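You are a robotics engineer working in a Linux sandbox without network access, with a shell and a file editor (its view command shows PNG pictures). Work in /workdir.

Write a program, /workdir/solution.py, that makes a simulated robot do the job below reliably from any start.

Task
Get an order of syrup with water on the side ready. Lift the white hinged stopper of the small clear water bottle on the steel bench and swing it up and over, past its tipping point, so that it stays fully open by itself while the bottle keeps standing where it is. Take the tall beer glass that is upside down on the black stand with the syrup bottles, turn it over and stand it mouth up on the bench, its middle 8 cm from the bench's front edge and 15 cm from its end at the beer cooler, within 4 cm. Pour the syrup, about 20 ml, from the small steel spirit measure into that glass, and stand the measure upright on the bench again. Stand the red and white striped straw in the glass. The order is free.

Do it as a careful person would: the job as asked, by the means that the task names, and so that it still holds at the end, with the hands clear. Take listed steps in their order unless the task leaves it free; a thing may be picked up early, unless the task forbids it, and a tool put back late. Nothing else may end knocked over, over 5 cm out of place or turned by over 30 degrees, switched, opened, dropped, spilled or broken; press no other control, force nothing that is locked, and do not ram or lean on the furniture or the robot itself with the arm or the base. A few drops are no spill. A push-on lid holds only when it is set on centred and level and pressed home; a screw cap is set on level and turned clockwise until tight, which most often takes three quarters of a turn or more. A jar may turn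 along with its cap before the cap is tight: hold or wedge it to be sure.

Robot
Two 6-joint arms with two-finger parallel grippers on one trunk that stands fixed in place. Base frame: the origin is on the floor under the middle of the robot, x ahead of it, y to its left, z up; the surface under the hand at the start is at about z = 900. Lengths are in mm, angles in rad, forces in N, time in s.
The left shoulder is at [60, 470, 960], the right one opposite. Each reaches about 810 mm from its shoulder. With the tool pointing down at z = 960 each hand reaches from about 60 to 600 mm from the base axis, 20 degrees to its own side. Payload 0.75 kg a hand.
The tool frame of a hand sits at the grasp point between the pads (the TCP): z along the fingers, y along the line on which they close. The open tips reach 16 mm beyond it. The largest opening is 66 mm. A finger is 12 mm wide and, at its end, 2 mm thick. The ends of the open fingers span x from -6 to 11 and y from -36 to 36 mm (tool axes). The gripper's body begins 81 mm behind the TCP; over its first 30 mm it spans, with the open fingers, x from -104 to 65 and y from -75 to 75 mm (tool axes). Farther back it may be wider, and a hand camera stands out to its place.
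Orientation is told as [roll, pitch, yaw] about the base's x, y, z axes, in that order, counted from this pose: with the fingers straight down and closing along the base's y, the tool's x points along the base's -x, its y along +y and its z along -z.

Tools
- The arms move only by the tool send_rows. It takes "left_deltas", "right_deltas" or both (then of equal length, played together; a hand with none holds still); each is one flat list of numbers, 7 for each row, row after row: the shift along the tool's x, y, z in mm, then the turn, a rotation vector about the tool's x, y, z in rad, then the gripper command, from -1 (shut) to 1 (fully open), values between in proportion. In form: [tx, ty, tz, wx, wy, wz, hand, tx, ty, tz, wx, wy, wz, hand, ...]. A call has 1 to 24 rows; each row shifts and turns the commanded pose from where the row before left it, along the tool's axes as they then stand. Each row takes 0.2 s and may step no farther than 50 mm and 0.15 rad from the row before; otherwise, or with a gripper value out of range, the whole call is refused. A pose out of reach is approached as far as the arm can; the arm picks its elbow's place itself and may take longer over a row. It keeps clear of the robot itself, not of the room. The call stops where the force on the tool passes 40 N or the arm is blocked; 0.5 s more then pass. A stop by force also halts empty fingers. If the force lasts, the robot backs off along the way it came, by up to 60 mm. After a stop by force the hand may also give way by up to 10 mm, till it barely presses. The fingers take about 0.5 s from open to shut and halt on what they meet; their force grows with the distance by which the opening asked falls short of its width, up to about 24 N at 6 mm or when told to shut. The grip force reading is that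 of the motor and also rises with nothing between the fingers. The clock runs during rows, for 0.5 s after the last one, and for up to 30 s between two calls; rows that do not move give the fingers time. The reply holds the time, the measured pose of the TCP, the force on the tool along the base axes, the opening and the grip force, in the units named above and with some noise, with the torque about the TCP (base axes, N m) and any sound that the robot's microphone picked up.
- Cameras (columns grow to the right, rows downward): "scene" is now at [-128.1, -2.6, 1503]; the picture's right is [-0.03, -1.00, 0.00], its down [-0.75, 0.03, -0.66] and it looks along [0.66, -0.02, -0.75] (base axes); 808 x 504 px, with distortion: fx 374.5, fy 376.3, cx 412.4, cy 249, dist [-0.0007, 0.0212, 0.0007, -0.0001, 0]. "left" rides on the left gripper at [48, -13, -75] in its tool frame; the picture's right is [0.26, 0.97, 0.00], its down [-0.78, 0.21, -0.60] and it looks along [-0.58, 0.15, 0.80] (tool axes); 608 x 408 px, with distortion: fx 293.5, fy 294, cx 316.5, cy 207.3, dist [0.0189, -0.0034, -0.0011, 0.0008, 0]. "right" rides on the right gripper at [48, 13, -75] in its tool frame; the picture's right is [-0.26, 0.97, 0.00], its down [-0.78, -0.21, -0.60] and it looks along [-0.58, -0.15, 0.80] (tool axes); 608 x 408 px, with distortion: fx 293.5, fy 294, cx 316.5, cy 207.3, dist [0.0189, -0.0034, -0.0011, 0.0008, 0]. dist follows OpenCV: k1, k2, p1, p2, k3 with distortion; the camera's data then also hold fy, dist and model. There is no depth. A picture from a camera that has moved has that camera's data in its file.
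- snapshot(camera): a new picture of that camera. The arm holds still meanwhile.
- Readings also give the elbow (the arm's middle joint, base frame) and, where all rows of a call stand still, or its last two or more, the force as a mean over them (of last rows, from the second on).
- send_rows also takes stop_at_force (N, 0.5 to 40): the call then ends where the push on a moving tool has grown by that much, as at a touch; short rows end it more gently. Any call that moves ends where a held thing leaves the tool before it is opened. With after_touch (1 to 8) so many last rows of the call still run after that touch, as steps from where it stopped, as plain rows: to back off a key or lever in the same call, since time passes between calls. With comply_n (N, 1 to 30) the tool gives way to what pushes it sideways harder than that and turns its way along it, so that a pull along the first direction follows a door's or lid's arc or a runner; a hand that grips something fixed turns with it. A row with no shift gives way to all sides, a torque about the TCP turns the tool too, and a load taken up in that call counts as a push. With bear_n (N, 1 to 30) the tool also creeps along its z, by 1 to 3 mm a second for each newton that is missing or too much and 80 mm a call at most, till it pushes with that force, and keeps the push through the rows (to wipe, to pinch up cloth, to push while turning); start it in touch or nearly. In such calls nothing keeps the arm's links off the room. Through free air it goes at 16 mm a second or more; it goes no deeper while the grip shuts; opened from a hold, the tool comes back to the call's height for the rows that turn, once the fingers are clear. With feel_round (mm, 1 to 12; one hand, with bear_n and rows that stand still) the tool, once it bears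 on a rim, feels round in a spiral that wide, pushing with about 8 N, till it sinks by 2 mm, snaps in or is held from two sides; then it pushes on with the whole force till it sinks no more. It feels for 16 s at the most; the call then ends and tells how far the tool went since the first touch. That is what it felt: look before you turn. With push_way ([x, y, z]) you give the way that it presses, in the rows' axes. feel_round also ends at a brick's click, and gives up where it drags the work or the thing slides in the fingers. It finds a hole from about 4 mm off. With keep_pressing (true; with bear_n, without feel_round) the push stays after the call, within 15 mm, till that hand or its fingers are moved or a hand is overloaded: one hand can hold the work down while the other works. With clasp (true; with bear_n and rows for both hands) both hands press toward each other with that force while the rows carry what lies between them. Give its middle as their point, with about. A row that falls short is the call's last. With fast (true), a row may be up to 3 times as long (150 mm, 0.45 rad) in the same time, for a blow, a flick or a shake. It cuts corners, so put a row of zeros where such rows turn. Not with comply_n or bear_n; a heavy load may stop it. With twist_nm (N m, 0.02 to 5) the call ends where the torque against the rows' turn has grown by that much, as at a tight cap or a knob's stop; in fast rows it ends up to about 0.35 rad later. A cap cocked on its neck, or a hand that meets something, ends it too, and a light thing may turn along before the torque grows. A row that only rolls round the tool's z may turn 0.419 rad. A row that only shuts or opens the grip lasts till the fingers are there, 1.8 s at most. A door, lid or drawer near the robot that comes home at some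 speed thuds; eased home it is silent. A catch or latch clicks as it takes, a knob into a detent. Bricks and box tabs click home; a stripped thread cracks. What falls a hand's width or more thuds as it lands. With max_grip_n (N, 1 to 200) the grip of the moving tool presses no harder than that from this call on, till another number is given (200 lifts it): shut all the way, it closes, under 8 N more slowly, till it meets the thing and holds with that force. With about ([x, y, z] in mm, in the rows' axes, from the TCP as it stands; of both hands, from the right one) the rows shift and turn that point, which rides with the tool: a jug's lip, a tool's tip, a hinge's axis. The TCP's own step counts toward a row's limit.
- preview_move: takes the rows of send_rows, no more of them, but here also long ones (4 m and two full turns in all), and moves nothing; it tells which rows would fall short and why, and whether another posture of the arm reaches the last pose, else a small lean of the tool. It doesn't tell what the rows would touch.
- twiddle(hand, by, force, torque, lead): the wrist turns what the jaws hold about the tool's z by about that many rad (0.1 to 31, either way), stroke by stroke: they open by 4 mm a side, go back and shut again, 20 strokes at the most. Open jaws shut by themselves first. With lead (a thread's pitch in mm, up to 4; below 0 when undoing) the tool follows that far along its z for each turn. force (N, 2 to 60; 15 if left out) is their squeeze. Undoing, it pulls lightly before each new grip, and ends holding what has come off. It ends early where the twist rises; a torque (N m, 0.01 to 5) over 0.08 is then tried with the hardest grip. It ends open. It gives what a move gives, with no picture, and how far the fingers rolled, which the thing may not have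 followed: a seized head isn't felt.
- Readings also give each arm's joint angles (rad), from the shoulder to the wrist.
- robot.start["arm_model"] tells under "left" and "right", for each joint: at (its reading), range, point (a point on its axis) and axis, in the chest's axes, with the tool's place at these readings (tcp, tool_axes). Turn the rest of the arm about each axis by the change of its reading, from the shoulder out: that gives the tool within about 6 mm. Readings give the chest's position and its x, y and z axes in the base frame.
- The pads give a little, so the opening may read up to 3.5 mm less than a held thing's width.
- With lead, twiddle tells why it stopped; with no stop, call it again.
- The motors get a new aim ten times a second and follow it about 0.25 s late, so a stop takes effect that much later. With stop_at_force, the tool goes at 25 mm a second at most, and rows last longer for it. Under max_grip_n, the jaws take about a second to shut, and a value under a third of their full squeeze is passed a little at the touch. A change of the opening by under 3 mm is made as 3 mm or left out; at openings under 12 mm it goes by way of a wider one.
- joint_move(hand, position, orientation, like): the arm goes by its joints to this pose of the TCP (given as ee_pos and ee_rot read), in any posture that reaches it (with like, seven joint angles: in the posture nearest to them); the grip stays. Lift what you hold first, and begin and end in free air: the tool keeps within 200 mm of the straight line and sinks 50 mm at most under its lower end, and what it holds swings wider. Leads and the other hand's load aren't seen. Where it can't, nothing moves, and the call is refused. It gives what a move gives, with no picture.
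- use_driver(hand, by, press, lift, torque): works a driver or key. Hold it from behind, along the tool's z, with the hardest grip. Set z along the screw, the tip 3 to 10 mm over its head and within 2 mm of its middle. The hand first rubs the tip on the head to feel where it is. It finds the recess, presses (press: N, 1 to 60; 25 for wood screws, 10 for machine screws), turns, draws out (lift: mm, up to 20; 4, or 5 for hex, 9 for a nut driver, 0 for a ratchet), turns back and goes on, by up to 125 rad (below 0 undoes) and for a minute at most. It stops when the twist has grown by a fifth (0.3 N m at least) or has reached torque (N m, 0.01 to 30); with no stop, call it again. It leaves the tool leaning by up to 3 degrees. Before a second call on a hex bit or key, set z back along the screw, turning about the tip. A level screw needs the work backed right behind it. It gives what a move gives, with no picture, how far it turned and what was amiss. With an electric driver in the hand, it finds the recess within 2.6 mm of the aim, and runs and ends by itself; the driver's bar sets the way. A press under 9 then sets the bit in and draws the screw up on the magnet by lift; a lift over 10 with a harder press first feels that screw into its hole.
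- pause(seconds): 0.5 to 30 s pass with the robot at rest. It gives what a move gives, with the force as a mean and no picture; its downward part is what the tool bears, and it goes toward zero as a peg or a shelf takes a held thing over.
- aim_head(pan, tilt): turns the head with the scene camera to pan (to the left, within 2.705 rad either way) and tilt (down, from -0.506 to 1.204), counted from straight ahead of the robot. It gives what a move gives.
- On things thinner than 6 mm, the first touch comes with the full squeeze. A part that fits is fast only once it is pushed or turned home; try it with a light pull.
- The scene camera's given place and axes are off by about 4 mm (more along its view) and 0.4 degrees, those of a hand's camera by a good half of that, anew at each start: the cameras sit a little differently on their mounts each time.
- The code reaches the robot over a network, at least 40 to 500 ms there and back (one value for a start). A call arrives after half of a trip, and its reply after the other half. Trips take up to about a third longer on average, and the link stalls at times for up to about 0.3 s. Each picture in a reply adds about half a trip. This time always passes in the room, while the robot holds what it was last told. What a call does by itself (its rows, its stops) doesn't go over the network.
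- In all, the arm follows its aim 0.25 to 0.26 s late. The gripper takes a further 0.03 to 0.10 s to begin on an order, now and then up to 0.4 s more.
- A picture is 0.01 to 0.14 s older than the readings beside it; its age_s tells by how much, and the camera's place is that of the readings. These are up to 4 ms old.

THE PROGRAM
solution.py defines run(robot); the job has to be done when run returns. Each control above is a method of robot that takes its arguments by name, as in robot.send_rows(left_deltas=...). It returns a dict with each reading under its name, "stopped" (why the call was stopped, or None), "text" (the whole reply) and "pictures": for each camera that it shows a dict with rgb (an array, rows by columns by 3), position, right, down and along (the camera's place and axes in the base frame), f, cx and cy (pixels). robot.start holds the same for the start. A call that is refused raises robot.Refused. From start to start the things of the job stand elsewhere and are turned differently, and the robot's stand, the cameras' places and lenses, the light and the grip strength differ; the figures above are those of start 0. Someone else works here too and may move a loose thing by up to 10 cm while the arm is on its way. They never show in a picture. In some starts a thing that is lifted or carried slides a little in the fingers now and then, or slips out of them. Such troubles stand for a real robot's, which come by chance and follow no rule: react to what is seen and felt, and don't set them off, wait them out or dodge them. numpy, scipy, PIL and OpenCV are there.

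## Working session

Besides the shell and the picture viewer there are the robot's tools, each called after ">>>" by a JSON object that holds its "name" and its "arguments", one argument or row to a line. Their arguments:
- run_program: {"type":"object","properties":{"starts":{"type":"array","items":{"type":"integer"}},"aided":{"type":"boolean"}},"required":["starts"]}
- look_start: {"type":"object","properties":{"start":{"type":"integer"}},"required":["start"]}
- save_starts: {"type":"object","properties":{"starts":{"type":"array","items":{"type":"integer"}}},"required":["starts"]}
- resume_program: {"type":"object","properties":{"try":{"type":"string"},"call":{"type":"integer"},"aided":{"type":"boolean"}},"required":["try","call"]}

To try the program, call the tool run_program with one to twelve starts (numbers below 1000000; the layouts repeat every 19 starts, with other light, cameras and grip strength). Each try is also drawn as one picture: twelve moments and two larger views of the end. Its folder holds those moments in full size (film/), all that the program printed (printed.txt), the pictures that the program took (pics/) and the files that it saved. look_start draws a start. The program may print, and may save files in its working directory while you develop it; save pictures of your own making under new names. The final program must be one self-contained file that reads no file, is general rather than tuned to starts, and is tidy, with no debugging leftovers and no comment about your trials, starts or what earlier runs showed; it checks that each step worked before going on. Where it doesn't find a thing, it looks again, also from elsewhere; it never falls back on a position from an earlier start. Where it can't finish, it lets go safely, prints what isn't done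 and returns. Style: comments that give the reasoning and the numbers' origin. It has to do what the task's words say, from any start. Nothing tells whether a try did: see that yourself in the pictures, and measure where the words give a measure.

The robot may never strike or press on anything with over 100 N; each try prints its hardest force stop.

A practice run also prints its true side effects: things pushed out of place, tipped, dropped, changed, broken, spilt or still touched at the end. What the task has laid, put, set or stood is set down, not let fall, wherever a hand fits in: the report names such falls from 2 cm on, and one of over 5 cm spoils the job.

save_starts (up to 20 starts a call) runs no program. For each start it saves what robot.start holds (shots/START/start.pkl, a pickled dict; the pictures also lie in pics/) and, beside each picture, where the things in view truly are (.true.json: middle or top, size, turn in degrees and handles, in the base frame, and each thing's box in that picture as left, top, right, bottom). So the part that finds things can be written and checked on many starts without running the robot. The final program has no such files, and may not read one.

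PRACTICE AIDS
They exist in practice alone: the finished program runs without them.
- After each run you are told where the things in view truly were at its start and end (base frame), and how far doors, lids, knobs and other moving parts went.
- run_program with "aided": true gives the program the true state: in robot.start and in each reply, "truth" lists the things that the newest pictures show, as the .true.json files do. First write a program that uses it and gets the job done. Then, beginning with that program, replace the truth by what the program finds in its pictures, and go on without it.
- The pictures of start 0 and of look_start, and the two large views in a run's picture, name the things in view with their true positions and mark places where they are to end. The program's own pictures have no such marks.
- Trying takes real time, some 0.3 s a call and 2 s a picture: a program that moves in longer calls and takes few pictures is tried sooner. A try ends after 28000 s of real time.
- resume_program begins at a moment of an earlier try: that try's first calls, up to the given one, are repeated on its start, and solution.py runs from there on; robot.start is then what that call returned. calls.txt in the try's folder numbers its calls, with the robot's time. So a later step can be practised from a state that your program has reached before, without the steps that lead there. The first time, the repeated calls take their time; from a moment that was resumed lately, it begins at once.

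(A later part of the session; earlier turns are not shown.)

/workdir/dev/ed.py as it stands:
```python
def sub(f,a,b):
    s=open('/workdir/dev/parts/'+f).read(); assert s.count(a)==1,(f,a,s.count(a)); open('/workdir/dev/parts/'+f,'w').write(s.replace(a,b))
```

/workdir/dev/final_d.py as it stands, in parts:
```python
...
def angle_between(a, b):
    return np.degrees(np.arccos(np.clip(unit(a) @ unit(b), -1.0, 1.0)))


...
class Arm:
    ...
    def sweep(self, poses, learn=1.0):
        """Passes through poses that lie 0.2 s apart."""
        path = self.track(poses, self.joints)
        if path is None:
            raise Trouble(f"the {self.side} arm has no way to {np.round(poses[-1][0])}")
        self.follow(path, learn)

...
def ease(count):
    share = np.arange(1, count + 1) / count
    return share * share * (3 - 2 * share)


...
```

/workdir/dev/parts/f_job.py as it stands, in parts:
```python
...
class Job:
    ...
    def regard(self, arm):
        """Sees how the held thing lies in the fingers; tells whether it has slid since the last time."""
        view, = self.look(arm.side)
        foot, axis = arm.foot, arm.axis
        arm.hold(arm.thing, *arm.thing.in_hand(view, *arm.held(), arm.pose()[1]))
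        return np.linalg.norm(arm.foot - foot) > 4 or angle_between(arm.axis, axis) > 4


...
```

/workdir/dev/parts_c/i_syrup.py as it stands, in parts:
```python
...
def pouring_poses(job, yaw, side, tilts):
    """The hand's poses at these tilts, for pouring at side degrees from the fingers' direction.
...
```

```bash
cd /workdir/dev/parts; cat i_syrup.py; cat k_run.py
```

```text
# --- The syrup -----------------------------------------------------------------------------

MEASURE_PITCH = 33.0  # much flatter, and the hand's camera would touch the bench
# Free places for the measure, from the bench's corner. At the last two the hand overhangs an
# edge, so they will do even when the measure has slid and the hand must lie flat.
MEASURE_PLACES = [(185, -85, 0), (150, -60, 0), (215, -70, 0), (60, -50, 0), (170, -42, 0), (40, -60, 0)]


def measure_grasps(room, arm, foot):
    """Ways to take the measure and lift it over the glass, as (merit, tool axes, joints before it)."""
    options, skip = [(0.0, None, None)], ("measure", "bench", "other arm")
    for yaw in range(-120, 61, 10):
        grasp = MEASURE.grasp(foot, UP, aim(yaw, MEASURE_PITCH))
        merit, path = room.rate(arm, [back(grasp, 75), grasp], MEASURE.opening, skip)
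        if merit > 0:
            lift = room.rate(arm, [grasp, raised(grasp, 175)], 25, skip, path[-1])[0]
            options.append((min(merit, lift), grasp[1], path[0]))
    return options


def freedom(job, measure, glass):
    """The clearance with which the hand could take the measure, with it and the glass at these places."""
    room = job.room.having("glass", glass, 32, GLASS.height)
    return max(option[0] for option in measure_grasps(room, job.left, measure))


def take_measure(job):
    tool, joints = pick_best(measure_grasps(job.room, job.left, job.measure), 3, "take the measure")
    job.room.travel(job.left, joints)
    if np.linalg.norm(MEASURE.spot(job.look("left")[0], job.measure, UP) - job.measure) > MOVED:
        raise Trouble("the measure isn't where it was")
    pick_up(job, job.left, MEASURE, job.measure, UP, tool)


def put_measure(job, places=None):
    """Unless told where, it goes back to its place if the hand has room there."""
    places = places or [job.measure, *job.corner + MEASURE_PLACES]
    yaw = yaw_of(job.left.pose(job.left.trail[0])[1][:, 2])
    job.measure = put_down(job, job.left, places, [yaw, *range(-100, 21, 20)])
    job.mark()


def make_room(job):
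    """Moves the measure if the hand couldn't get at it once the glass stands in its place."""
    goal = job.corner + GLASS_GOAL
    now = freedom(job, job.measure, goal)
    print('   freedom', now)  #D
    if now < 14:
        places = [place for place in job.corner + MEASURE_PLACES if freedom(job, place, goal) >= 14]
        if places:
            take_measure(job)
            put_measure(job, places)


def clear_glass(job):
    """Stands the glass aside, where someone has put the measure too close to it."""
    places = [job.corner + [x, y, 0] for x in (50, 110) for y in (-50, -240, -300, -380, -450)]
    places = [place for place in places if freedom(job, job.measure, place) >= 6]
    if not places:
        raise Trouble("there is no clear way to take the measure")
    take_from_bench(job)
    put_glass(job, places)


def pouring_poses(job, yaw, side, tilts):
    """The hand's poses at these tilts, for pouring at side degrees from the fingers' direction.

    The lip stays 8 short of the glass's middle, and sinks as soon as the measure's foot and the
    fingers have swung clear of the rim.
    """
    way, upright = heading(yaw + side), level(yaw, job.left.axis)
    lip = job.left.foot + upright.T @ (MEASURE.height * UP + MEASURE.radii[-1] * way)
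    poses = []
    for tilt in tilts:
        tool = turn(cross(UP, way) * np.radians(tilt)) @ upright
        height = GLASS.height + np.interp(tilt, [0, 15, 30, 45, 65], [113, 108, 68, 38, 20])
        poses.append((job.glass + height * UP - 8 * way - tool @ lip, tool))
    return poses


def bring_over_glass(job):
    """Carries the measure upright to where the pouring begins; returns yaw and side for it."""
    arm, now, options = job.left, job.left.pose(), []
    for yaw, side in ((-10, 45), (-30, 45), (-50, 45), (10, 45), (-50, -45), (-70, -45), (-90, -45)):
        poses = pouring_poses(job, yaw, side, range(0, 121, 15))
        lifted = raised(now, max(0.0, poses[0][0][2] - now[0][2]))
        merit, _ = job.room.rate(arm, [now, lifted] + poses, arm.gap, ("bench",), arm.joints, load=NO_LOAD)
        options.append((merit - angle_between(poses[0][1][:, 1], now[1][:, 1]) / 40, yaw, side, lifted, poses[0]))
    yaw, side, lifted, over = pick_best(options, 0, "pour")
    print('   pour', yaw, side)  #D
    arm.line(*lifted, 70)
    arm.go(*over, speed=80, within=2)
    return yaw, side


def pour_syrup(job):
    arm = job.left
    if freedom(job, job.measure, job.glass) < 6:
        clear_glass(job)
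    take_measure(job)
    job.regard(arm)
    for _ in range(5):
        yaw, side = bring_over_glass(job)
        job.check_glass(job.look("scene", "right"))
        if job.regard(arm):
            continue
        poses = pouring_poses(job, yaw, side, [0, *35 * ease(14)])  # the syrup is still short of the lip there
        arm.sweep(poses)
        if not job.regard(arm):
            break
        arm.sweep(poses[::-1])
    else:
        raise Trouble("the measure keeps sliding in the fingers")
    arm.sweep(pouring_poses(job, yaw, side, 35 + 80 * ease(36)))
    arm.sweep(pouring_poses(job, yaw, side, [115] * 15))  # 3 s for it to drain
    job.poured = True
    arm.sweep(pouring_poses(job, yaw, side, 115 - 115 * ease(30)))
    put_measure(job)


# --- The whole order -----------------------------------------------------------------------

TRIES = 5  # for each step; things that are moved or slide can cost two or three


def put_back(job, arm):
    """Takes the held thing back the way it came, higher by as much as it has slid down."""
    if arm.thing is not STRAW:
        job.regard(arm)
    tcp, tool = arm.pose(arm.trail[0])
    higher = max(0.0, (arm.origin - tcp - tool @ arm.foot)[2])
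    for joints in arm.trail[:0:-1]:
        if np.linalg.norm(arm.pose(joints)[0] - tcp) > 15:
            over = arm.solve(*raised(arm.pose(joints), higher), joints)
            arm.swing(joints if over is None else over)
    arm.touch_down(tcp + higher * UP, tool, 20)


def let_go(job, arm):
    """Puts down what the hand holds, and draws the hand out from among the things."""
    with suppress(Trouble):
        if arm.thing is MEASURE:
            put_measure(job)
        elif arm.thing is GLASS and arm.held()[1][2] > 0.5:
            put_glass(job, [])
    if arm.thing:
        put_back(job, arm)
    if arm.gap > 1.5:  # shut fingers may lie against the stopper, and are opened only once they are out
        arm.release(min(arm.gap + 30, FULL_GAP))
    if job.room.clearance(arm, [arm.joints], arm.gap) < 25:
        with suppress(Trouble):
            arm.line(*back(arm.pose(), 70), 50)
    arm.release()


def to_do(job):
    """What isn't so yet, each with the step that can bring it about as things stand, if there is one."""
    stopper, measure, straw = (name not in job.unseen for name in ("stopper", "measure", "straw"))
    # 32 of the 40 allowed leave 8 for errors in the corner and the glass.
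    placed = job.glass_up and np.linalg.norm(job.glass - job.corner - GLASS_GOAL) < 32
    opened = stopper and job.opening >= FULLY_OPEN - 7  # its angle shows to about 3 degrees
    goals = [("the bottle's stopper is fully open", opened, stopper and open_stopper),
             ("the glass stands mouth up in its place", placed, stand_glass),
             ("the syrup is in the glass", job.poured and job.syrup_in,
              job.glass_up and measure and not job.straw_in and pour_syrup),
             ("the measure stands upright on the bench", measure, None),
             ("the straw stands in the glass", job.straw_in, job.glass_up and straw and stand_straw)]
    return [(goal, step) for goal, met, step in goals if not met]


def run(robot):
    """Looks, does the first thing that is still to be done, and looks again.

    So each step is checked before the next, and what someone has moved meanwhile is put right.
    """
    robot = _Log(robot)  #D
    job = Job(robot)
    tries = Counter()
    try:
        job.survey()
        while True:
            robot.tag = 'inspect'  #D
            job.inspect()
            _save(job)  #D
            steps = [step for _, step in to_do(job) if step and tries[step] < TRIES]
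            if not steps:
                break
            tries[steps[0]] += 1
            robot.tag = steps[0].__name__; print('STEP', robot.tag, robot.last['time_s'])  #D
            try:
                steps[0](job)
            except (Trouble, robot.Refused) as trouble:
                print(f"Breaking off {steps[0].__name__}: {trouble}.")
                for arm in job.arms.values():
                    let_go(job, arm)
            job.mark()
    except (Trouble, robot.Refused) as trouble:
        print(f"Giving up: {trouble}.")
    missing = [goal for goal, _ in to_do(job)]
    print("Not done: " + "; ".join(missing) + "." if missing else "The order is ready.")
```

```bash
cd /workdir/dev/parts; grep -n "regard" *.py; cat h_glass.py; cat j_straw.py
```

```text
f_job.py:202:    def regard(self, arm):
f_job.py:265:    job.regard(arm)
f_job.py:272:        if job.regard(arm) and tries_left:
f_job.py:275:        job.regard(arm)
i_syrup.py:103:    job.regard(arm)
i_syrup.py:107:        if job.regard(arm):
i_syrup.py:111:        if not job.regard(arm):
k_run.py:11:        job.regard(arm)


# --- The glass -----------------------------------------------------------------------------

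GLASS_GOAL = np.array([80.0, -150.0, 0.0])  # from the bench's corner: the task's 8 and 15 cm
GLASS_AT_EDGE = [(x, y, 0) for x in (50, 35) for y in (-150, -90, -210)]
FLIP = np.array([-10.0, -30.0, 205.0])  # where there is room to turn it over, above the measure's height


def take_from_stand(job):
    """Takes the glass with the camera underneath, so that this is on top once the glass is turned."""
    arm, room = job.left, job.room
    for yaw, down in ((50, 35), (35, 50), (65, 25)):
        tool = aim(yaw, down)
        with suppress(Trouble):
            job.reach(arm, job.corner + [278, 161, 120] - 110 * tool[:, 2], tool)  # the free part of the stand
        foot, score = GLASS.find(job.look("left"), job.stand_places(), -UP)
        print('   first look', foot - job.glass, round(score, 2))  #D
        if score >= 0.38:  # from so near, it scores about 0.55
            break
    else:
        raise Trouble("the glass doesn't show on the stand")
    job.glass = foot
    job.mark()
    options = []
    for yaw in range(10, 66, 5):
        grasp = GLASS.grasp(foot, -UP, aim(yaw, -4))  # 4 degrees up suit the wrist once it is turned
        merit, path = room.rate(arm, [back(grasp, 90), grasp, raised(grasp, 25), raised(back(grasp, 110), 65)],
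                                GLASS.opening, ("glass",))
        options.append((merit, grasp[1], path))
    tool, path = pick_best(options, -2, "take the glass")
    print('   glass yaw', yaw_of(tool[:, 2]))  #D
    room.travel(arm, path[0])
    job.glass_taken = True
    pick_up(job, arm, GLASS, foot, -UP, tool)
    arm.line(*raised(back(arm.pose(), 110), 40), 100)
    # The wrist keeps its bend on the way out; the half turn is then a roll in free air.
    path = room.rate(arm, [(job.corner + FLIP, aim(10, 0))], arm.gap, near=arm.joints)[1]
    if path:
        room.travel(arm, path[0])
    job.reach(arm, job.corner + FLIP, aim(10, 0, 180))


def take_from_bench(job):
    arm, options = job.left, []
    for yaw in range(-75, 31, 15):
        grasp = GLASS.grasp(job.glass, UP, aim(yaw, 4, 180))
        merit, path = job.room.rate(arm, [back(grasp, 90), grasp, raised(grasp, 30)], GLASS.opening, ("glass",))
        options.append((merit - abs(yaw) / 30, grasp[1], path))
    tool, path = pick_best(options, 0, "take the glass")
    job.room.travel(arm, path[0])
    pick_up(job, arm, GLASS, job.glass, UP, tool)


def put_glass(job, places):
    """If it has slid in the fingers, it may first have to stand at the edge, which the hand can overhang."""
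    job.glass = put_down(job, job.left, [*places, *job.corner + GLASS_AT_EDGE], range(-60, 46, 15))
    job.glass_up = True
    job.mark()


def stand_glass(job):
    if not job.poured and "measure" not in job.unseen:
        make_room(job)
    if job.glass_up:
        take_from_bench(job)
    else:
        take_from_stand(job)
    # If the straw or the measure is in the way, part of the 4 cm that are allowed is used.
    put_glass(job, [job.corner + GLASS_GOAL + reach * heading(yaw)
                    for reach in (0, 15, 28) for yaw in (range(0, 360, 45) if reach else [0])])


# --- The straw -----------------------------------------------------------------------------

STRAW_FORCE = 8.0  # more would crush the paper
STRAW_DEPTH = GLASS.height - GLASS_FLOOR - 5  # it is let go 5 over the glass's floor
# Grips as (lean away from the straw, roll). The second lot pinch it with a corner of the pads or
# show the camera less of it, so they are for when it lies close to the bottle or the glass.
STRAW_GRIPS = [[(0, 0), (15, 0), (-15, 0)],
               [(30, 0), (45, 0), (0, 180), (15, 180), (-15, 180), (30, 180), (45, 180)]]


def inserting_poses(job, foot, axis, yaw, depths):
    """The hand's poses for the straw's foot at these depths under the rim; foot and axis are in tool axes.

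    The straw passes through the middle of the mouth. It enters at a slant, which spares the arm
    60 of its reach, and straightens so that its foot stays within 9 of the glass's axis.
    """
    poses = []
    for depth in depths:
        slant = min(np.radians(20), np.arctan2(9, depth))
        tool = level(yaw, axis, np.degrees(slant))
        tip = job.glass + (GLASS.height - depth) * UP + max(depth, 0) * np.tan(slant) * heading(yaw)
        poses.append((tip - tool @ foot, tool))
    return poses


def insertion(job, arm, foot, axis):
    """The best heading for putting the straw in, as (merit, yaw, joints over the glass)."""
    options = [(-np.inf, None, None)]
    for yaw in yaw_of(job.glass - arm.model_points[1]) + np.array([-25, -15, -35, 15, 25, 35]):
        poses = inserting_poses(job, foot, axis, yaw, [-35, 0, 25, 60, 100, STRAW_DEPTH])
        merit, path = job.room.rate(arm, poses + [back(poses[-1], 60)], STRAW.opening, ("other arm",), load=NO_LOAD)
        if path:  # a nearly straight elbow trails and sags more, and has no reach left for corrections
            options.append((merit - 80 * max(0.0, 0.9 - np.min(path, 0)[2]), yaw, path[0]))
    return max(options, key=lambda option: option[0])


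def straw_grasp(middle, axis, lean, roll):
    """The pose with the fingertips on the bench, astride the straw near the end that axis points to."""
    return STRAW.grasp(middle - STRAW.height / 2 * axis, axis, aim(yaw_of(-axis), 90 - lean, roll))


def plan_straw(job):
    """The hand, the end and the grip with the most room for taking the straw and for putting it in.

    Each earlier try of a grip halves its merit, so that what has failed isn't just repeated.
    """
    (middle, way), options = job.straw, []
    for grips in STRAW_GRIPS:
        for arm, grip in product((job.right, job.left), grips):
            place, tool = straw_grasp(middle, way, *grip)
            later = insertion(job, arm, tool.T @ (middle - STRAW.height / 2 * way - place), tool.T @ way)[0]
            for axis in (way, -way):
                grasp = straw_grasp(middle, axis, *grip)
                merit, path = job.room.rate(arm, [raised(grasp, 60), grasp], STRAW.opening,
                                            ("bench", "straw", "other arm"))
                merit = min(merit, later + 8) - abs(grip[0]) / 5
                options.append((merit / 2 ** job.straw_tries[arm.side, grip], arm, axis, grip, path))
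        if max(option[0] for option in options) >= 8:
            break
    return pick_best(options, 0, "take the straw")


def take_straw(job):
    middle, (arm, axis, grip, path) = job.straw[0], plan_straw(job)
    print('   straw plan', arm.side, axis, grip)  #D
    job.straw_tries[arm.side, grip] += 1
    arm.set_gap(STRAW.opening)
    job.room.travel(arm, path[0])
    arm.line(*raised(straw_grasp(middle, axis, *grip), 20), 50)
    seen, way, score = find_lying_straw(job.look("scene", arm.side), job.corner)
    print('   straw again', seen - middle, way, round(score, 2))  #D
    way *= np.sign(way @ axis)
    if score < SIGHTED["straw"] or np.linalg.norm(seen - middle) > MOVED or angle_between(way, axis) > 10:
        raise Trouble("the straw isn't where it was")
    grasp = straw_grasp(seen, way, *grip)
    if grasp[0][0] > job.corner[0] + 5 and grasp[0][1] < job.corner[1] - 5:
        arm.touch_down(*raised(grasp, 6 * abs(grasp[1][2, 0])), 8)  # leaning tips, 12 wide, meet it by a corner
    else:  # the end overhangs; only the fingertips meet, so any deeper the straw would be squeezed out
        arm.touch_down(*raised(grasp, -2), 0)
    for _ in range(5):  # the light grip can't drag the tips over the bench, so the hand eases off till they shut
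        if arm.set_gap(0, STRAW_FORCE, 5) <= STRAW.gaps[1]:
            break
        arm.line(*raised(arm.pose(), 0.7), 10, learn=0)
    arm.take(STRAW, seen - STRAW.height / 2 * way, way, STRAW_FORCE)
    arm.line(*raised(arm.pose(), 60), 60)
    return arm


def watch_straw(arm, views):
    """Sees from the side how the straw lies in the fingers; tells whether it has slid."""
    before = arm.foot
    foot, axis, score = find_held_straw(views, *arm.held(), arm.pose()[1])
    print('   watch', foot - arm.held()[0], angle_between(axis, arm.held()[1]), round(score, 2), arm.robot.T.get('paper straw', {}).get('centre'))  #D
    if score >= SIGHTED["straw"]:
        arm.hold(STRAW, foot, axis)
    return np.linalg.norm(arm.foot - before) > 10


def stand_straw(job):
    """The holding hand hides the straw from its own camera and the scene's, so the other hand watches."""
    arm = take_straw(job)
    watcher, side = (job.left, -1) if arm is job.right else (job.right, 1)
    yaw, joints = pick_best([insertion(job, arm, arm.foot, arm.axis)], -5, "put the straw in")
    job.room.travel(arm, joints)
    with suppress(Trouble):  # its lookout shows the straw too, only less squarely
        yaws = yaw + side * np.array([90, 70, 110, 50])
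        job.point_camera(watcher, job.glass + 190 * UP, 290, yaws, [(15, 180), (50, 0)])
    for _ in range(5):
        views = job.look(watcher.side, "scene")
        slid = watch_straw(arm, views[:1])
        job.check_glass(views)
        arm.go(*inserting_poses(job, arm.foot, arm.axis, yaw, [-20])[0], speed=40, within=2)
        if slid:
            continue
        poses = inserting_poses(job, arm.foot, arm.axis, yaw, -20 + (STRAW_DEPTH + 20) * ease(28))
        arm.sweep(poses)
        watch_straw(arm, job.look(watcher.side))
        if np.linalg.norm((arm.held()[0] - job.glass)[:2]) < GLASS.radii[0]:
            break
        arm.sweep(poses[::-1])
    else:
        raise Trouble("the straw doesn't go into the glass")
    arm.release(STRAW.opening)
    arm.line(*back(arm.pose(), 60), 50)
    arm.release()
    job.straw_in = True
```

```bash
cd /workdir/dev/parts; cat g_stopper.py; cat ../ks.sh; cat ../ed.py; ls /workdir /workdir/tries 2>/dev/null | head -80
```

```text
# --- The stopper ---------------------------------------------------------------------------

FULLY_OPEN = 125.0  # degrees; there it rests against the neck


def pushing_pose(job, angle, slant):
    """The shut right fingers lie across the back of the dome, which is at this opening angle.

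    They come along the hinge from the right, or slanted from the front where the reach is short.
    The TCP is 19 behind the dome's axis (13 for the dome, 6 for the finger) and at its height,
    and the tips reach 10 past its middle.
    """
    frame, tool = swung(job.swing, angle), aim(yaw_of(job.swing) - 90 - slant, 0, 180)
    return job.hinge + frame @ (51 * UP - 19 * job.swing - 6 * tool[:, 2]), frame @ tool


def holding_pose(job, slant):
    """The left fingers hold the neck 22 under the hinge, clear of the stopper's first 70 degrees."""
    tool = aim(yaw_of(job.swing) + 90 + slant, 5)
    return job.hinge - 22 * UP - 3 * tool[:, 2], tool


def open_stopper(job):
    """The wire's snap takes 5 N, which would tip the bottle, so the left hand holds it till then."""
    left, right, room = job.left, job.right, job.room
    first, shut = job.opening - 25, job.opening < 45
    options = []
    for slant in (0, 10, 20, 30):
        poses = [pushing_pose(job, angle, slant) for angle in np.linspace(first, FULLY_OPEN + 10, 9)]
        merit, path = room.rate(right, [back(poses[0], 70)] + poses + [back(poses[-1], 70)], 0, BOTTLE + ("other arm",))
        if path:  # a nearly straight elbow trails and sags more
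            options.append((merit - slant / 5 - 30 * max(0.0, 0.8 - np.min(path, 0)[2]), slant, path[0]))
    slant, pusher = pick_best(options, 0, "push the stopper")
    if shut:
        options = []
        for hold_slant in (25, 15, 35, 5, 45):
            hold = holding_pose(job, hold_slant)
            merit, path = room.rate(left, [back(hold, 80), hold], FULL_GAP, BOTTLE + ("other arm",))
            options.append((merit - abs(hold_slant - 25) / 5, hold_slant, path))
        hold_slant, path = pick_best(options, 0, "hold the bottle")
        room.travel(left, path[0])
    room.travel(right, pusher)
    job.check_bottle(job.look("scene", "right"))
    if shut:
        left.go(*back(holding_pose(job, hold_slant), 50))
        job.check_bottle(job.look("scene", "right"))
        left.go(*holding_pose(job, hold_slant), speed=40)
        if not 38 < left.set_gap(0, 15, 5) < 52:  # the neck is 45 thick there
            raise Trouble(f"the fingers shut to {left.gap} mm, so not on the bottle's neck")
    right.set_gap(0)
    right.go(*back(pushing_pose(job, first, slant), 40))
    right.line(*pushing_pose(job, first, slant), 40)
    angle = first + 15
    right.line(*pushing_pose(job, angle, slant), 25)
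    if shut:
        right.sweep([pushing_pose(job, a, slant) for a in angle + (55 - angle) * ease(24)], learn=0)
        left.release()
        left.line(*back(holding_pose(job, hold_slant), 80), 50)
        angle = 55
    # 6 degrees beyond its rest are 5 mm: enough for the arm's errors, too little to tip the bottle.
    right.sweep([pushing_pose(job, a, slant) for a in angle + (FULLY_OPEN + 6 - angle) * ease(24)], learn=0)
    clear = pushing_pose(job, FULLY_OPEN - 13, slant)
    right.line(*clear, 25)
    right.line(*back(clear, 80), 60)
    right.release()
    job.opening = FULLY_OPEN
cat /tmp/k_a.txt /tmp/k_b.txt | awk '/^== /{printf "\n%s %s: ",$2,$3} /plan (take|put|pour|stand|push|hold)/{printf "%s%s ",substr($2,1,2) substr($4,1,2),"=" $NF} /Break|Giving|Not done|ready|Error/{printf "%s ",$0} /^time/{printf "%s",$2}' | cut -c1-250
def sub(f,a,b):
    s=open('/workdir/dev/parts/'+f).read(); assert s.count(a)==1,(f,a,s.count(a)); open('/workdir/dev/parts/'+f,'w').write(s.replace(a,b))
/workdir:
dev
pics
runs
shots
solution.py
start0
tab.py
```

```bash
cd /workdir/dev; python3 - <<'E'
from ed import sub
sub('f_job.py','''    def regard(self, arm):
        """Sees how the held thing lies in the fingers; tells whether it has slid since the last time."""
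''','''    def regard(self, arm, slack=4):
        """Sees how the held thing lies in the fingers; tells whether it has slid by over slack mm or degrees."""
''')
sub('f_job.py','''        return np.linalg.norm(arm.foot - foot) > 4 or angle_between(arm.axis, axis) > 4''',
'''        return max(np.linalg.norm(arm.foot - foot), angle_between(arm.axis, axis)) > slack''')
sub('i_syrup.py','''MEASURE_PITCH = 33.0  # much flatter, and the hand's camera would touch the bench
''','''MEASURE_PITCH = 33.0  # much flatter, and the hand's camera would touch the bench
LAST_LOOK = 25.0      # degrees of tilt at which the syrup is still short of the lip
POUR_SLACK = 8.0      # a smaller slide is just allowed for: the glass's mouth has a radius of 27
''')
sub('i_syrup.py','''        if job.regard(arm):
            continue
        poses = pouring_poses(job, yaw, side, [0, *35 * ease(14)])  # the syrup is still short of the lip there
        arm.sweep(poses)
        if not job.regard(arm):
            break''','''        if job.regard(arm, POUR_SLACK):
            continue
        poses = pouring_poses(job, yaw, side, [0, *LAST_LOOK * ease(12)])
        arm.sweep(poses)
        if not job.regard(arm, POUR_SLACK):
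            break''')
sub('i_syrup.py','''35 + 80 * ease(36)))''','''LAST_LOOK + (115 - LAST_LOOK) * ease(40)))''')
E
grep -n "def ease" -A6 parts/*.py; sed -n 1,25p k1.py; cat build.py
```

```text
parts/b_arm.py:309:def ease(count):
parts/b_arm.py-310-    share = np.arange(1, count + 1) / count
parts/b_arm.py-311-    return share * share * (3 - 2 * share)
parts/b_arm.py-312-
parts/b_arm.py-313-
parts/b_arm.py-314-def between(start, goal, shares):
parts/b_arm.py-315-    spin = turn_of(goal[1] @ start[1].T)
--
parts/b_arm.py:324:def eased(start, goal, speed, spin):
parts/b_arm.py-325-    """Poses 0.2 s apart from start to goal. The easing peaks at 1.5 times the mean speed."""
parts/b_arm.py-326-    seconds = 1.5 * span(start, goal, speed, spin)
parts/b_arm.py-327-    return between(start, goal, ease(max(2, int(np.ceil(seconds / 0.2)))))
parts/b_arm.py-328-
from kin import *
for i in map(int,sys.argv[1:]):
    rob=setup(i); print('== start',i,rob.C,rob.W['measure'][0]-rob.C); t=time.time()
    run(rob); print('time',round(rob.t),'calls',rob.calls,'pics',rob.pics,'cpu',round(time.time()-t),flush=True)
# usage: build.py [--final] [dev-tail.py ...]  -> writes /workdir/solution.py
import glob,sys
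args=sys.argv[1:]
src='\n\n\n'.join(open(f).read().strip('\n') for f in sorted(glob.glob('/workdir/dev/parts/*.py')))+'\n'
if '--final' in args:
    args.remove('--final'); src=''.join(l for l in src.splitlines(True) if not l.rstrip().endswith('#D'))
for f in args: src+='\n\n'+open(f).read()
open('/workdir/solution.py','w').write(src)
compile(src,'solution','exec'); print(len(src.splitlines()),'lines')
```

```bash
cd /workdir/dev; sed -n 1,14p kin.py; (timeout 560 python3 k1.py 0 1 2 3 4 5 6 7 8 9 > /tmp/k_a.txt 2>&1 & timeout 560 python3 k1.py 10 11 12 13 14 15 16 17 18 > /tmp/k_b.txt 2>&1; wait); sh ks.sh
```

```text
# offline kinematic stand-in: finders are replaced by the truth of a small world
import glob,pickle,sys,time,traceback
src='\n'.join(open(f).read() for f in sorted(glob.glob('/workdir/dev/parts/*.py')))
exec(compile(src,'solution','exec'))
from geo import start,truth
np.set_printoptions(precision=2,suppress=True,linewidth=200)
SAG[:]=0; PLAY[:]=0
def corner_of(i):
    bx,by,_=truth(i%19)['steel work bench']['top']; return np.array([bx-360,by+750,900.])
def _save(job): pass
def _Log(r): return r
class Kin:
    Refused=RuntimeError
    def __init__(s,i):

start 0: pust=30.0 hobo=28.4 tame=11.5 stme=12.0 tagl=5.1 stgl=26.2 tame=30.0 po13=13.4 stme=22.4 tast=17.9 pust=24.8 The order is ready. 423
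start 1: pust=30.0 hobo=30.0 tagl=6.2 stgl=26.3 tame=30.0 po13=13.1 stme=22.2 tast=27.0 pust=24.9 The order is ready. 388
start 2: pust=30.0 hobo=30.0 tagl=6.2 stgl=26.3 tame=30.0 po13=13.1 stme=22.1 tast=27.0 pust=24.8 The order is ready. 392
start 3: pust=28.0 hobo=30.0 tagl=6.5 stgl=29.5 tame=20.6 po13=13.4 stme=21.7 tast=27.0 pust=24.0 The order is ready. 384
start 4: pust=30.0 hobo=30.0 tagl=6.5 stgl=26.3 tame=14.7 po13=13.1 stme=21.6 tast=27.0 pust=24.9 The order is ready. 383
start 5: pust=30.0 hobo=30.0 tame=30.0 stme=28.3 tagl=5.1 stgl=26.3 tame=30.0 po13=13.4 stme=22.5 tast=27.0 pust=24.8 The order is ready. 422
start 6: pust=30.0 hobo=30.0 tagl=6.5 stgl=26.3 tame=18.7 po13=13.1 stme=21.7 tast=27.0 pust=24.9 The order is ready. 385
start 7: pust=30.0 hobo=30.0 tagl=6.5 stgl=26.3 tame=26.7 po12=12.9 stme=18.9 tast=27.0 pust=24.9 The order is ready. 391
start 8: pust=30.0 hobo=30.0 tame=30.0 stme=29.7 tagl=5.1 stgl=29.5 tame=30.0 po13=13.4 stme=22.4 tast=27.0 pust=24.9 The order is ready. 409
start 9: pust=30.0 hobo=30.0 tame=30.0 stme=29.7 tagl=5.1 stgl=29.5 tame=30.0 po13=13.4 stme=22.4 tast=27.0 pust=24.9 The order is ready. 411
start 10: pust=30.0 hobo=30.0 tagl=5.1 stgl=26.3 tame=30.0 po13=13.4 stme=22.4 tast=27.0 pust=24.8 The order is ready. 393
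start 11: pust=26.0 hobo=30.0 tagl=6.5 stgl=29.5 tame=25.2 po13=13.4 stme=22.5 tast=21.8 pust=14.0 The order is ready. 378
start 12: pust=30.0 hobo=30.0 tagl=5.1 stgl=29.5 tame=28.1 po13=13.1 stme=21.9 tast=27.0 pust=24.9 The order is ready. 384
start 13: pust=26.0 hobo=30.0 tagl=6.2 stgl=29.5 tame=30.0 po13=13.1 stme=22.2 tast=27.0 pust=24.4 The order is ready. 371
start 14: pust=30.0 hobo=28.4 tagl=6.5 stgl=26.3 tame=30.0 po13=13.4 stme=22.5 tast=27.0 pust=24.9 The order is ready. 382
start 15: pust=30.0 hobo=30.0 tame=29.8 stme=29.7 tagl=5.1 stgl=26.3 tame=30.0 po13=13.4 stme=22.5 tast=27.0 pust=24.9 The order is ready. 425
start 16: pust=30.0 hobo=30.0 tame=29.5 stme=29.2 tagl=5.1 stgl=26.4 tame=30.0 po13=13.4 stme=22.4 tast=27.0 pust=24.9 The order is ready. 419
start 17: pust=30.0 hobo=30.0 tame=30.0 stme=29.3 tagl=5.1 stgl=26.3 tame=30.0 po13=13.4 stme=22.4 tast=27.0 pust=24.9 The order is ready. 423
start 18: pust=26.0 hobo=30.0 tame=30.0 stme=28.9 tagl=5.1 stgl=29.5 tame=30.0 po13=13.4 stme=22.3 tast=27.0 pust=24.5 The order is ready. 412
```

```bash
cd /workdir/dev; python3 build.py --final && python3 lint.py; cp ../solution.py final_e.py; diff final_d.py final_e.py
```

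```text
1888 lines
unused top run
1881 print(f"Breaking off {steps[0].__name__}: {trouble}.")
1886 print(f"Giving up: {trouble}.")
1888 print("Not done: " + "; ".join(missing) + "." if missing else "The order is ready.")
1349,1350c1349,1350
<     def regard(self, arm):
<         """Sees how the held thing lies in the fingers; tells whether it has slid since the last time."""
---
>     def regard(self, arm, slack=4):
>         """Sees how the held thing lies in the fingers; tells whether it has slid by over slack mm or degrees."""
1354c1354
<         return np.linalg.norm(arm.foot - foot) > 4 or angle_between(arm.axis, axis) > 4
---
>         return max(np.linalg.norm(arm.foot - foot), angle_between(arm.axis, axis)) > slack
1570a1571,1572
> LAST_LOOK = 25.0      # degrees of tilt at which the syrup is still short of the lip
> POUR_SLACK = 8.0      # a smaller slide is just allowed for: the glass's mouth has a radius of 27
1670c1672
<         if job.regard(arm):
---
>         if job.regard(arm, POUR_SLACK):
1672c1674
<         poses = pouring_poses(job, yaw, side, [0, *35 * ease(14)])  # the syrup is still short of the lip there
---
>         poses = pouring_poses(job, yaw, side, [0, *LAST_LOOK * ease(12)])
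1674c1676
<         if not job.regard(arm):
---
>         if not job.regard(arm, POUR_SLACK):
1679c1681
<     arm.sweep(pouring_poses(job, yaw, side, 35 + 80 * ease(36)))
---
>     arm.sweep(pouring_poses(job, yaw, side, LAST_LOOK + (115 - LAST_LOOK) * ease(40)))
```

>>> {"name": "run_program", "arguments": {
  "starts": [212,213,214,215,216,217,218,219,220,221,222,223],
  "aided": false
}}

```text
start 212: the program ran to its end; ended at 458 s after 192 calls; force stops 0; side effects: none; picture: runs/040_start212/film.png
truly, at the start (base frame, mm): swing stopper middle [498.0, 30.0, 1143.0], turned to 0.0 degrees (shut 0.0, open 125.0); tall beer glass middle [588.0, 501.0, 979.0], turned 75.0 degrees; steel work bench top [670.0, -410.0, 900.0], turned -90.0 degrees; spirit measure middle [535.0, 261.0, 944.0], turned -91.0 degrees; paper straw middle [431.0, -44.0, 903.0], turned -7.0 degrees; black steel stand middle [784.0, 670.0, 450.0], turned -90.0 degrees; water flow lever middle [485.0, 613.0, 1274.0], turned to 80.0 degrees (shut 0.0, open 90.0); faceted tumbler middle [446.0, 651.0, 1021.0], turned -80.0 degrees; chilled water tap handle middle [453.0, 648.0, 1339.0], turned to 0.0 degrees (shut 0.0, open 48.0); paper towel middle [469.0, 688.0, 971.0], its own corners [[396.0, 825.0, 973.0], [396.0, 569.0, 947.0], [542.0, 562.0, 950.0], [542.0, 825.0, 974.0]], 96% lying open; drip tray grid middle [469.0, 701.0, 970.0], turned -90.0 degrees; syrup bottle cap middle [666.0, 481.0, 1206.0], turned -48.0 degrees; peach syrup bottle middle [666.0, 481.0, 1058.0], turned -48.0 degrees; bar spoon middle [585.0, -310.0, 904.0], turned -90.0 degrees; braided beer hose middle [452.0, 562.0, 768.0]; card reader cancel key middle [605.0, 256.0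, 925.0], slid to -0.0 (shut 0.0, open 2.0)
truly, at the end (base frame, mm): swing stopper middle [473.0, 29.0, 1088.0], turned to 125.0 degrees (shut 0.0, open 125.0); tall beer glass middle [389.0, 187.0, 979.0], turned 0.0 degrees; spirit measure middle [532.0, 263.0, 944.0], turned -89.0 degrees; paper straw middle [382.0, 180.0, 1010.0], turned 51.0 degrees; black steel stand middle [784.0, 670.0, 450.0], turned -90.0 degrees; small water bottle middle [500.0, 28.0, 1023.0], turned -92.0 degrees; syrup bottle cap middle [666.0, 481.0, 1206.0], turned -48.0 degrees; card reader cancel key middle [605.0, 256.0, 925.0], slid to -0.0 (shut 0.0, open 2.0); card reader zero key middle [607.0, 240.0, 925.0], slid to -0.0 (shut 0.0, open 2.0); card reader seven key middle [621.0, 258.0, 928.0], slid to -0.0 (shut 0.0, open 2.0); card reader enter key middle [609.0, 223.0, 925.0], slid to -0.0 (shut 0.0, open 2.0); chilled water tap handle middle [453.0, 648.0, 1339.0], turned to 0.0 degrees (shut 0.0, open 48.0); card reader eight key middle [623.0, 242.0, 928.0], slid to -0.0 (shut 0.0, open 2.0); card reader four key middle [637.0, 261.0, 931.0], slid to -0.0 (shut 0.0, open 2.0); peach syrup bottle middle [666.0, 481.0, 1058.0], turned -48.0 degrees; card reader nine key middle [626.0, 226.0, 928.0], slid to -0.0 (shut 0.0, open 2.0)
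truly, parts that move: swing stopper turns from 0 (shut) to 125 (open) degrees: 0 at the start, 0 to 125 on the way, 125 at the end; water flow lever turns from 0 (shut) to 90 (open) degrees: 80 at the start, 80 to 80 on the way, 80 at the end; chilled water tap handle turns from 0 (shut) to 48 (open) degrees: 0 at the start, 0 to 0 on the way, 0 at the end; card reader cancel key slides from 0 (shut) to 2 (open) mm: -0 at the start, -0 to -0 on the way, -0 at the end; card reader seven key slides from 0 (shut) to 2 (open) mm: -0 at the start, -0 to -0 on the way, -0 at the end; card reader zero key slides from 0 (shut) to 2 (open) mm: -0 at the start, -0 to -0 on the way, -0 at the end; card reader enter key slides from 0 (shut) to 2 (open) mm: -0 at the start, -0 to -0 on the way, -0 at the end; card reader eight key slides from 0 (shut) to 2 (open) mm: -0 at the start, -0 to -0 on the way, -0 at the end
The order is ready.

start 213: the program ran to its end; ended at 418 s after 183 calls; force stops 0; side effects: none; picture: runs/040_start213/film.png
truly, at the start (base frame, mm): swing stopper middle [448.0, -20.0, 1143.0], turned to 0.0 degrees (shut 0.0, open 125.0); tall beer glass middle [538.0, 451.0, 979.0], turned 75.0 degrees; steel work bench top [620.0, -460.0, 900.0], turned -90.0 degrees; spirit measure middle [435.0, 143.0, 944.0], turned -109.0 degrees; paper straw middle [323.0, -140.0, 903.0], turned 12.0 degrees; black steel stand middle [733.0, 620.0, 450.0], turned -90.0 degrees; faceted tumbler middle [396.0, 601.0, 1021.0], turned -80.0 degrees; chilled water tap handle middle [403.0, 598.0, 1339.0], turned to 0.0 degrees (shut 0.0, open 48.0); paper towel middle [419.0, 638.0, 971.0], its own corners [[346.0, 775.0, 973.0],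 [346.0, 519.0, 947.0], [492.0, 512.0, 950.0], [492.0, 775.0, 974.0]], 96% lying open; drip tray grid middle [419.0, 651.0, 970.0], turned -90.0 degrees; syrup bottle cap middle [616.0, 431.0, 1206.0], turned -48.0 degrees; peach syrup bottle middle [616.0, 431.0, 1058.0], turned -48.0 degrees; bar spoon middle [535.0, -360.0, 904.0], turned -90.0 degrees; syrup bottle cap middle [701.0, 432.0, 1206.0], turned -28.0 degrees; braided beer hose middle [402.0, 512.0, 768.0]; tongs middle [625.0, -436.0, 915.0], turned -90.0 degrees
truly, at the end (base frame, mm): swing stopper middle [420.0, -23.0, 1088.0], turned to 125.0 degrees (shut 0.0, open 125.0); tall beer glass middle [341.0, 137.0, 979.0], turned 0.0 degrees; spirit measure middle [446.0, 202.0, 944.0], turned -86.0 degrees; paper straw middle [334.0, 129.0, 1010.0], turned 36.0 degrees; black steel stand middle [733.0, 620.0, 450.0], turned -90.0 degrees; small water bottle middle [447.0, -24.0, 1023.0], turned -93.0 degrees; syrup bottle cap middle [616.0, 431.0, 1206.0], turned -48.0 degrees; card reader cancel key middle [555.0, 206.0, 925.0], slid to -0.0 (shut 0.0, open 2.0); card reader zero key middle [557.0, 190.0, 925.0], slid to -0.0 (shut 0.0, open 2.0); card reader seven key middle [571.0, 208.0, 928.0], slid to -0.0 (shut 0.0, open 2.0); card reader enter key middle [559.0, 173.0, 925.0], slid to -0.0 (shut 0.0, open 2.0); chilled water tap handle middle [403.0, 598.0, 1339.0], turned to 0.0 degrees (shut 0.0, open 48.0); card reader eight key middle [573.0, 192.0, 928.0], slid to -0.0 (shut 0.0, open 2.0); peach syrup bottle middle [616.0, 431.0, 1058.0], turned -48.0 degrees; card reader four key middle [587.0, 211.0, 931.0], slid to -0.0 (shut 0.0, open 2.0); faceted tumbler middle [396.0, 601.0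, 1021.0], turned -80.0 degrees
truly, parts that move: swing stopper turns from 0 (shut) to 125 (open) degrees: 0 at the start, 0 to 125 on the way, 125 at the end; chilled water tap handle turns from 0 (shut) to 48 (open) degrees: 0 at the start, 0 to 0 on the way, 0 at the end; card reader cancel key slides from 0 (shut) to 2 (open) mm: -0 at the start, -0 to -0 on the way, -0 at the end; card reader zero key slides from 0 (shut) to 2 (open) mm: -0 at the start, -0 to -0 on the way, -0 at the end; card reader enter key slides from 0 (shut) to 2 (open) mm: -0 at the start, -0 to -0 on the way, -0 at the end; card reader seven key slides from 0 (shut) to 2 (open) mm: -0 at the start, -0 to -0 on the way, -0 at the end; card reader eight key slides from 0 (shut) to 2 (open) mm: -0 at the start, -0 to -0 on the way, -0 at the end; card reader nine key slides from 0 (shut) to 2 (open) mm: -0 at the start, -0 to -0 on the way, -0 at the end
The order is ready.

start 214: the program ran to its end; ended at 518 s after 217 calls; force stops 0; side effects: none; picture: runs/040_start214/film.png
truly, at the start (base frame, mm): swing stopper middle [448.0, -20.0, 1143.0], turned to 0.0 degrees (shut 0.0, open 125.0); tall beer glass middle [538.0, 451.0, 979.0], turned 75.0 degrees; steel work bench top [620.0, -460.0, 900.0], turned -90.0 degrees; spirit measure middle [338.0, 64.0, 944.0], turned 94.0 degrees; paper straw middle [322.0, -163.0, 903.0], turned -11.0 degrees; black steel stand middle [733.0, 620.0, 450.0], turned -90.0 degrees; water flow lever middle [435.0, 563.0, 1274.0], turned to 80.0 degrees (shut 0.0, open 90.0); faceted tumbler middle [396.0, 601.0, 1021.0], turned -80.0 degrees; paper towel middle [419.0, 638.0, 971.0], its own corners [[346.0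, 775.0, 973.0], [346.0, 519.0, 947.0], [492.0, 512.0, 950.0], [492.0, 775.0, 974.0]], 96% lying open; drip tray grid middle [419.0, 651.0, 970.0], turned -90.0 degrees; syrup bottle cap middle [616.0, 431.0, 1206.0], turned -48.0 degrees; peach syrup bottle middle [616.0, 431.0, 1058.0], turned -48.0 degrees; bar spoon middle [535.0, -360.0, 904.0], turned -90.0 degrees; syrup bottle cap middle [701.0, 432.0, 1206.0], turned -28.0 degrees; braided beer hose middle [402.0, 512.0, 768.0]; tongs middle [625.0, -436.0, 915.0], turned -90.0 degrees
truly, at the end (base frame, mm): swing stopper middle [420.0, -22.0, 1088.0], turned to 125.0 degrees (shut 0.0, open 125.0); tall beer glass middle [340.0, 137.0, 979.0], turned -5.0 degrees; spirit measure middle [447.0, 205.0, 944.0], turned 132.0 degrees; paper straw middle [331.0, 130.0, 1010.0], turned 39.0 degrees; black steel stand middle [733.0, 620.0, 450.0], turned -90.0 degrees; small water bottle middle [446.0, -24.0, 1023.0], turned -93.0 degrees; syrup bottle cap middle [616.0, 431.0, 1206.0], turned -48.0 degrees; card reader cancel key middle [555.0, 206.0, 925.0], slid to -0.0 (shut 0.0, open 2.0); card reader zero key middle [557.0, 190.0, 925.0], slid to -0.0 (shut 0.0, open 2.0); card reader seven key middle [571.0, 208.0, 928.0], slid to -0.0 (shut 0.0, open 2.0); chilled water tap handle middle [403.0, 598.0, 1339.0], turned to 0.0 degrees (shut 0.0, open 48.0); card reader enter key middle [559.0, 173.0, 925.0], slid to -0.0 (shut 0.0, open 2.0); card reader eight key middle [573.0, 192.0, 928.0], slid to -0.0 (shut 0.0, open 2.0); peach syrup bottle middle [616.0, 431.0, 1058.0], turned -48.0 degrees; faceted tumbler middle [396.0, 601.0, 1021.0], turned -80.0 degrees; card reader four key middle [587.0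, 211.0, 931.0], slid to -0.0 (shut 0.0, open 2.0)
truly, parts that move: swing stopper turns from 0 (shut) to 125 (open) degrees: 0 at the start, 0 to 125 on the way, 125 at the end; water flow lever turns from 0 (shut) to 90 (open) degrees: 80 at the start, 80 to 80 on the way, 80 at the end; chilled water tap handle turns from 0 (shut) to 48 (open) degrees: 0 at the start, 0 to 0 on the way, 0 at the end; beer tap handle turns from 0 (shut) to 48 (open) degrees: 0 at the start, 0 to 0 on the way, 0 at the end; card reader cancel key slides from 0 (shut) to 2 (open) mm: -0 at the start, -0 to -0 on the way, -0 at the end; card reader zero key slides from 0 (shut) to 2 (open) mm: -0 at the start, -0 to -0 on the way, -0 at the end; card reader enter key slides from 0 (shut) to 2 (open) mm: -0 at the start, -0 to -0 on the way, -0 at the end; card reader seven key slides from 0 (shut) to 2 (open) mm: -0 at the start, -0 to -0 on the way, -0 at the end
The order is ready.

start 215: the program did not end by itself; ended at 300 s after 115 calls; force stops 0; side effects: none; picture: runs/040_start215/film.png
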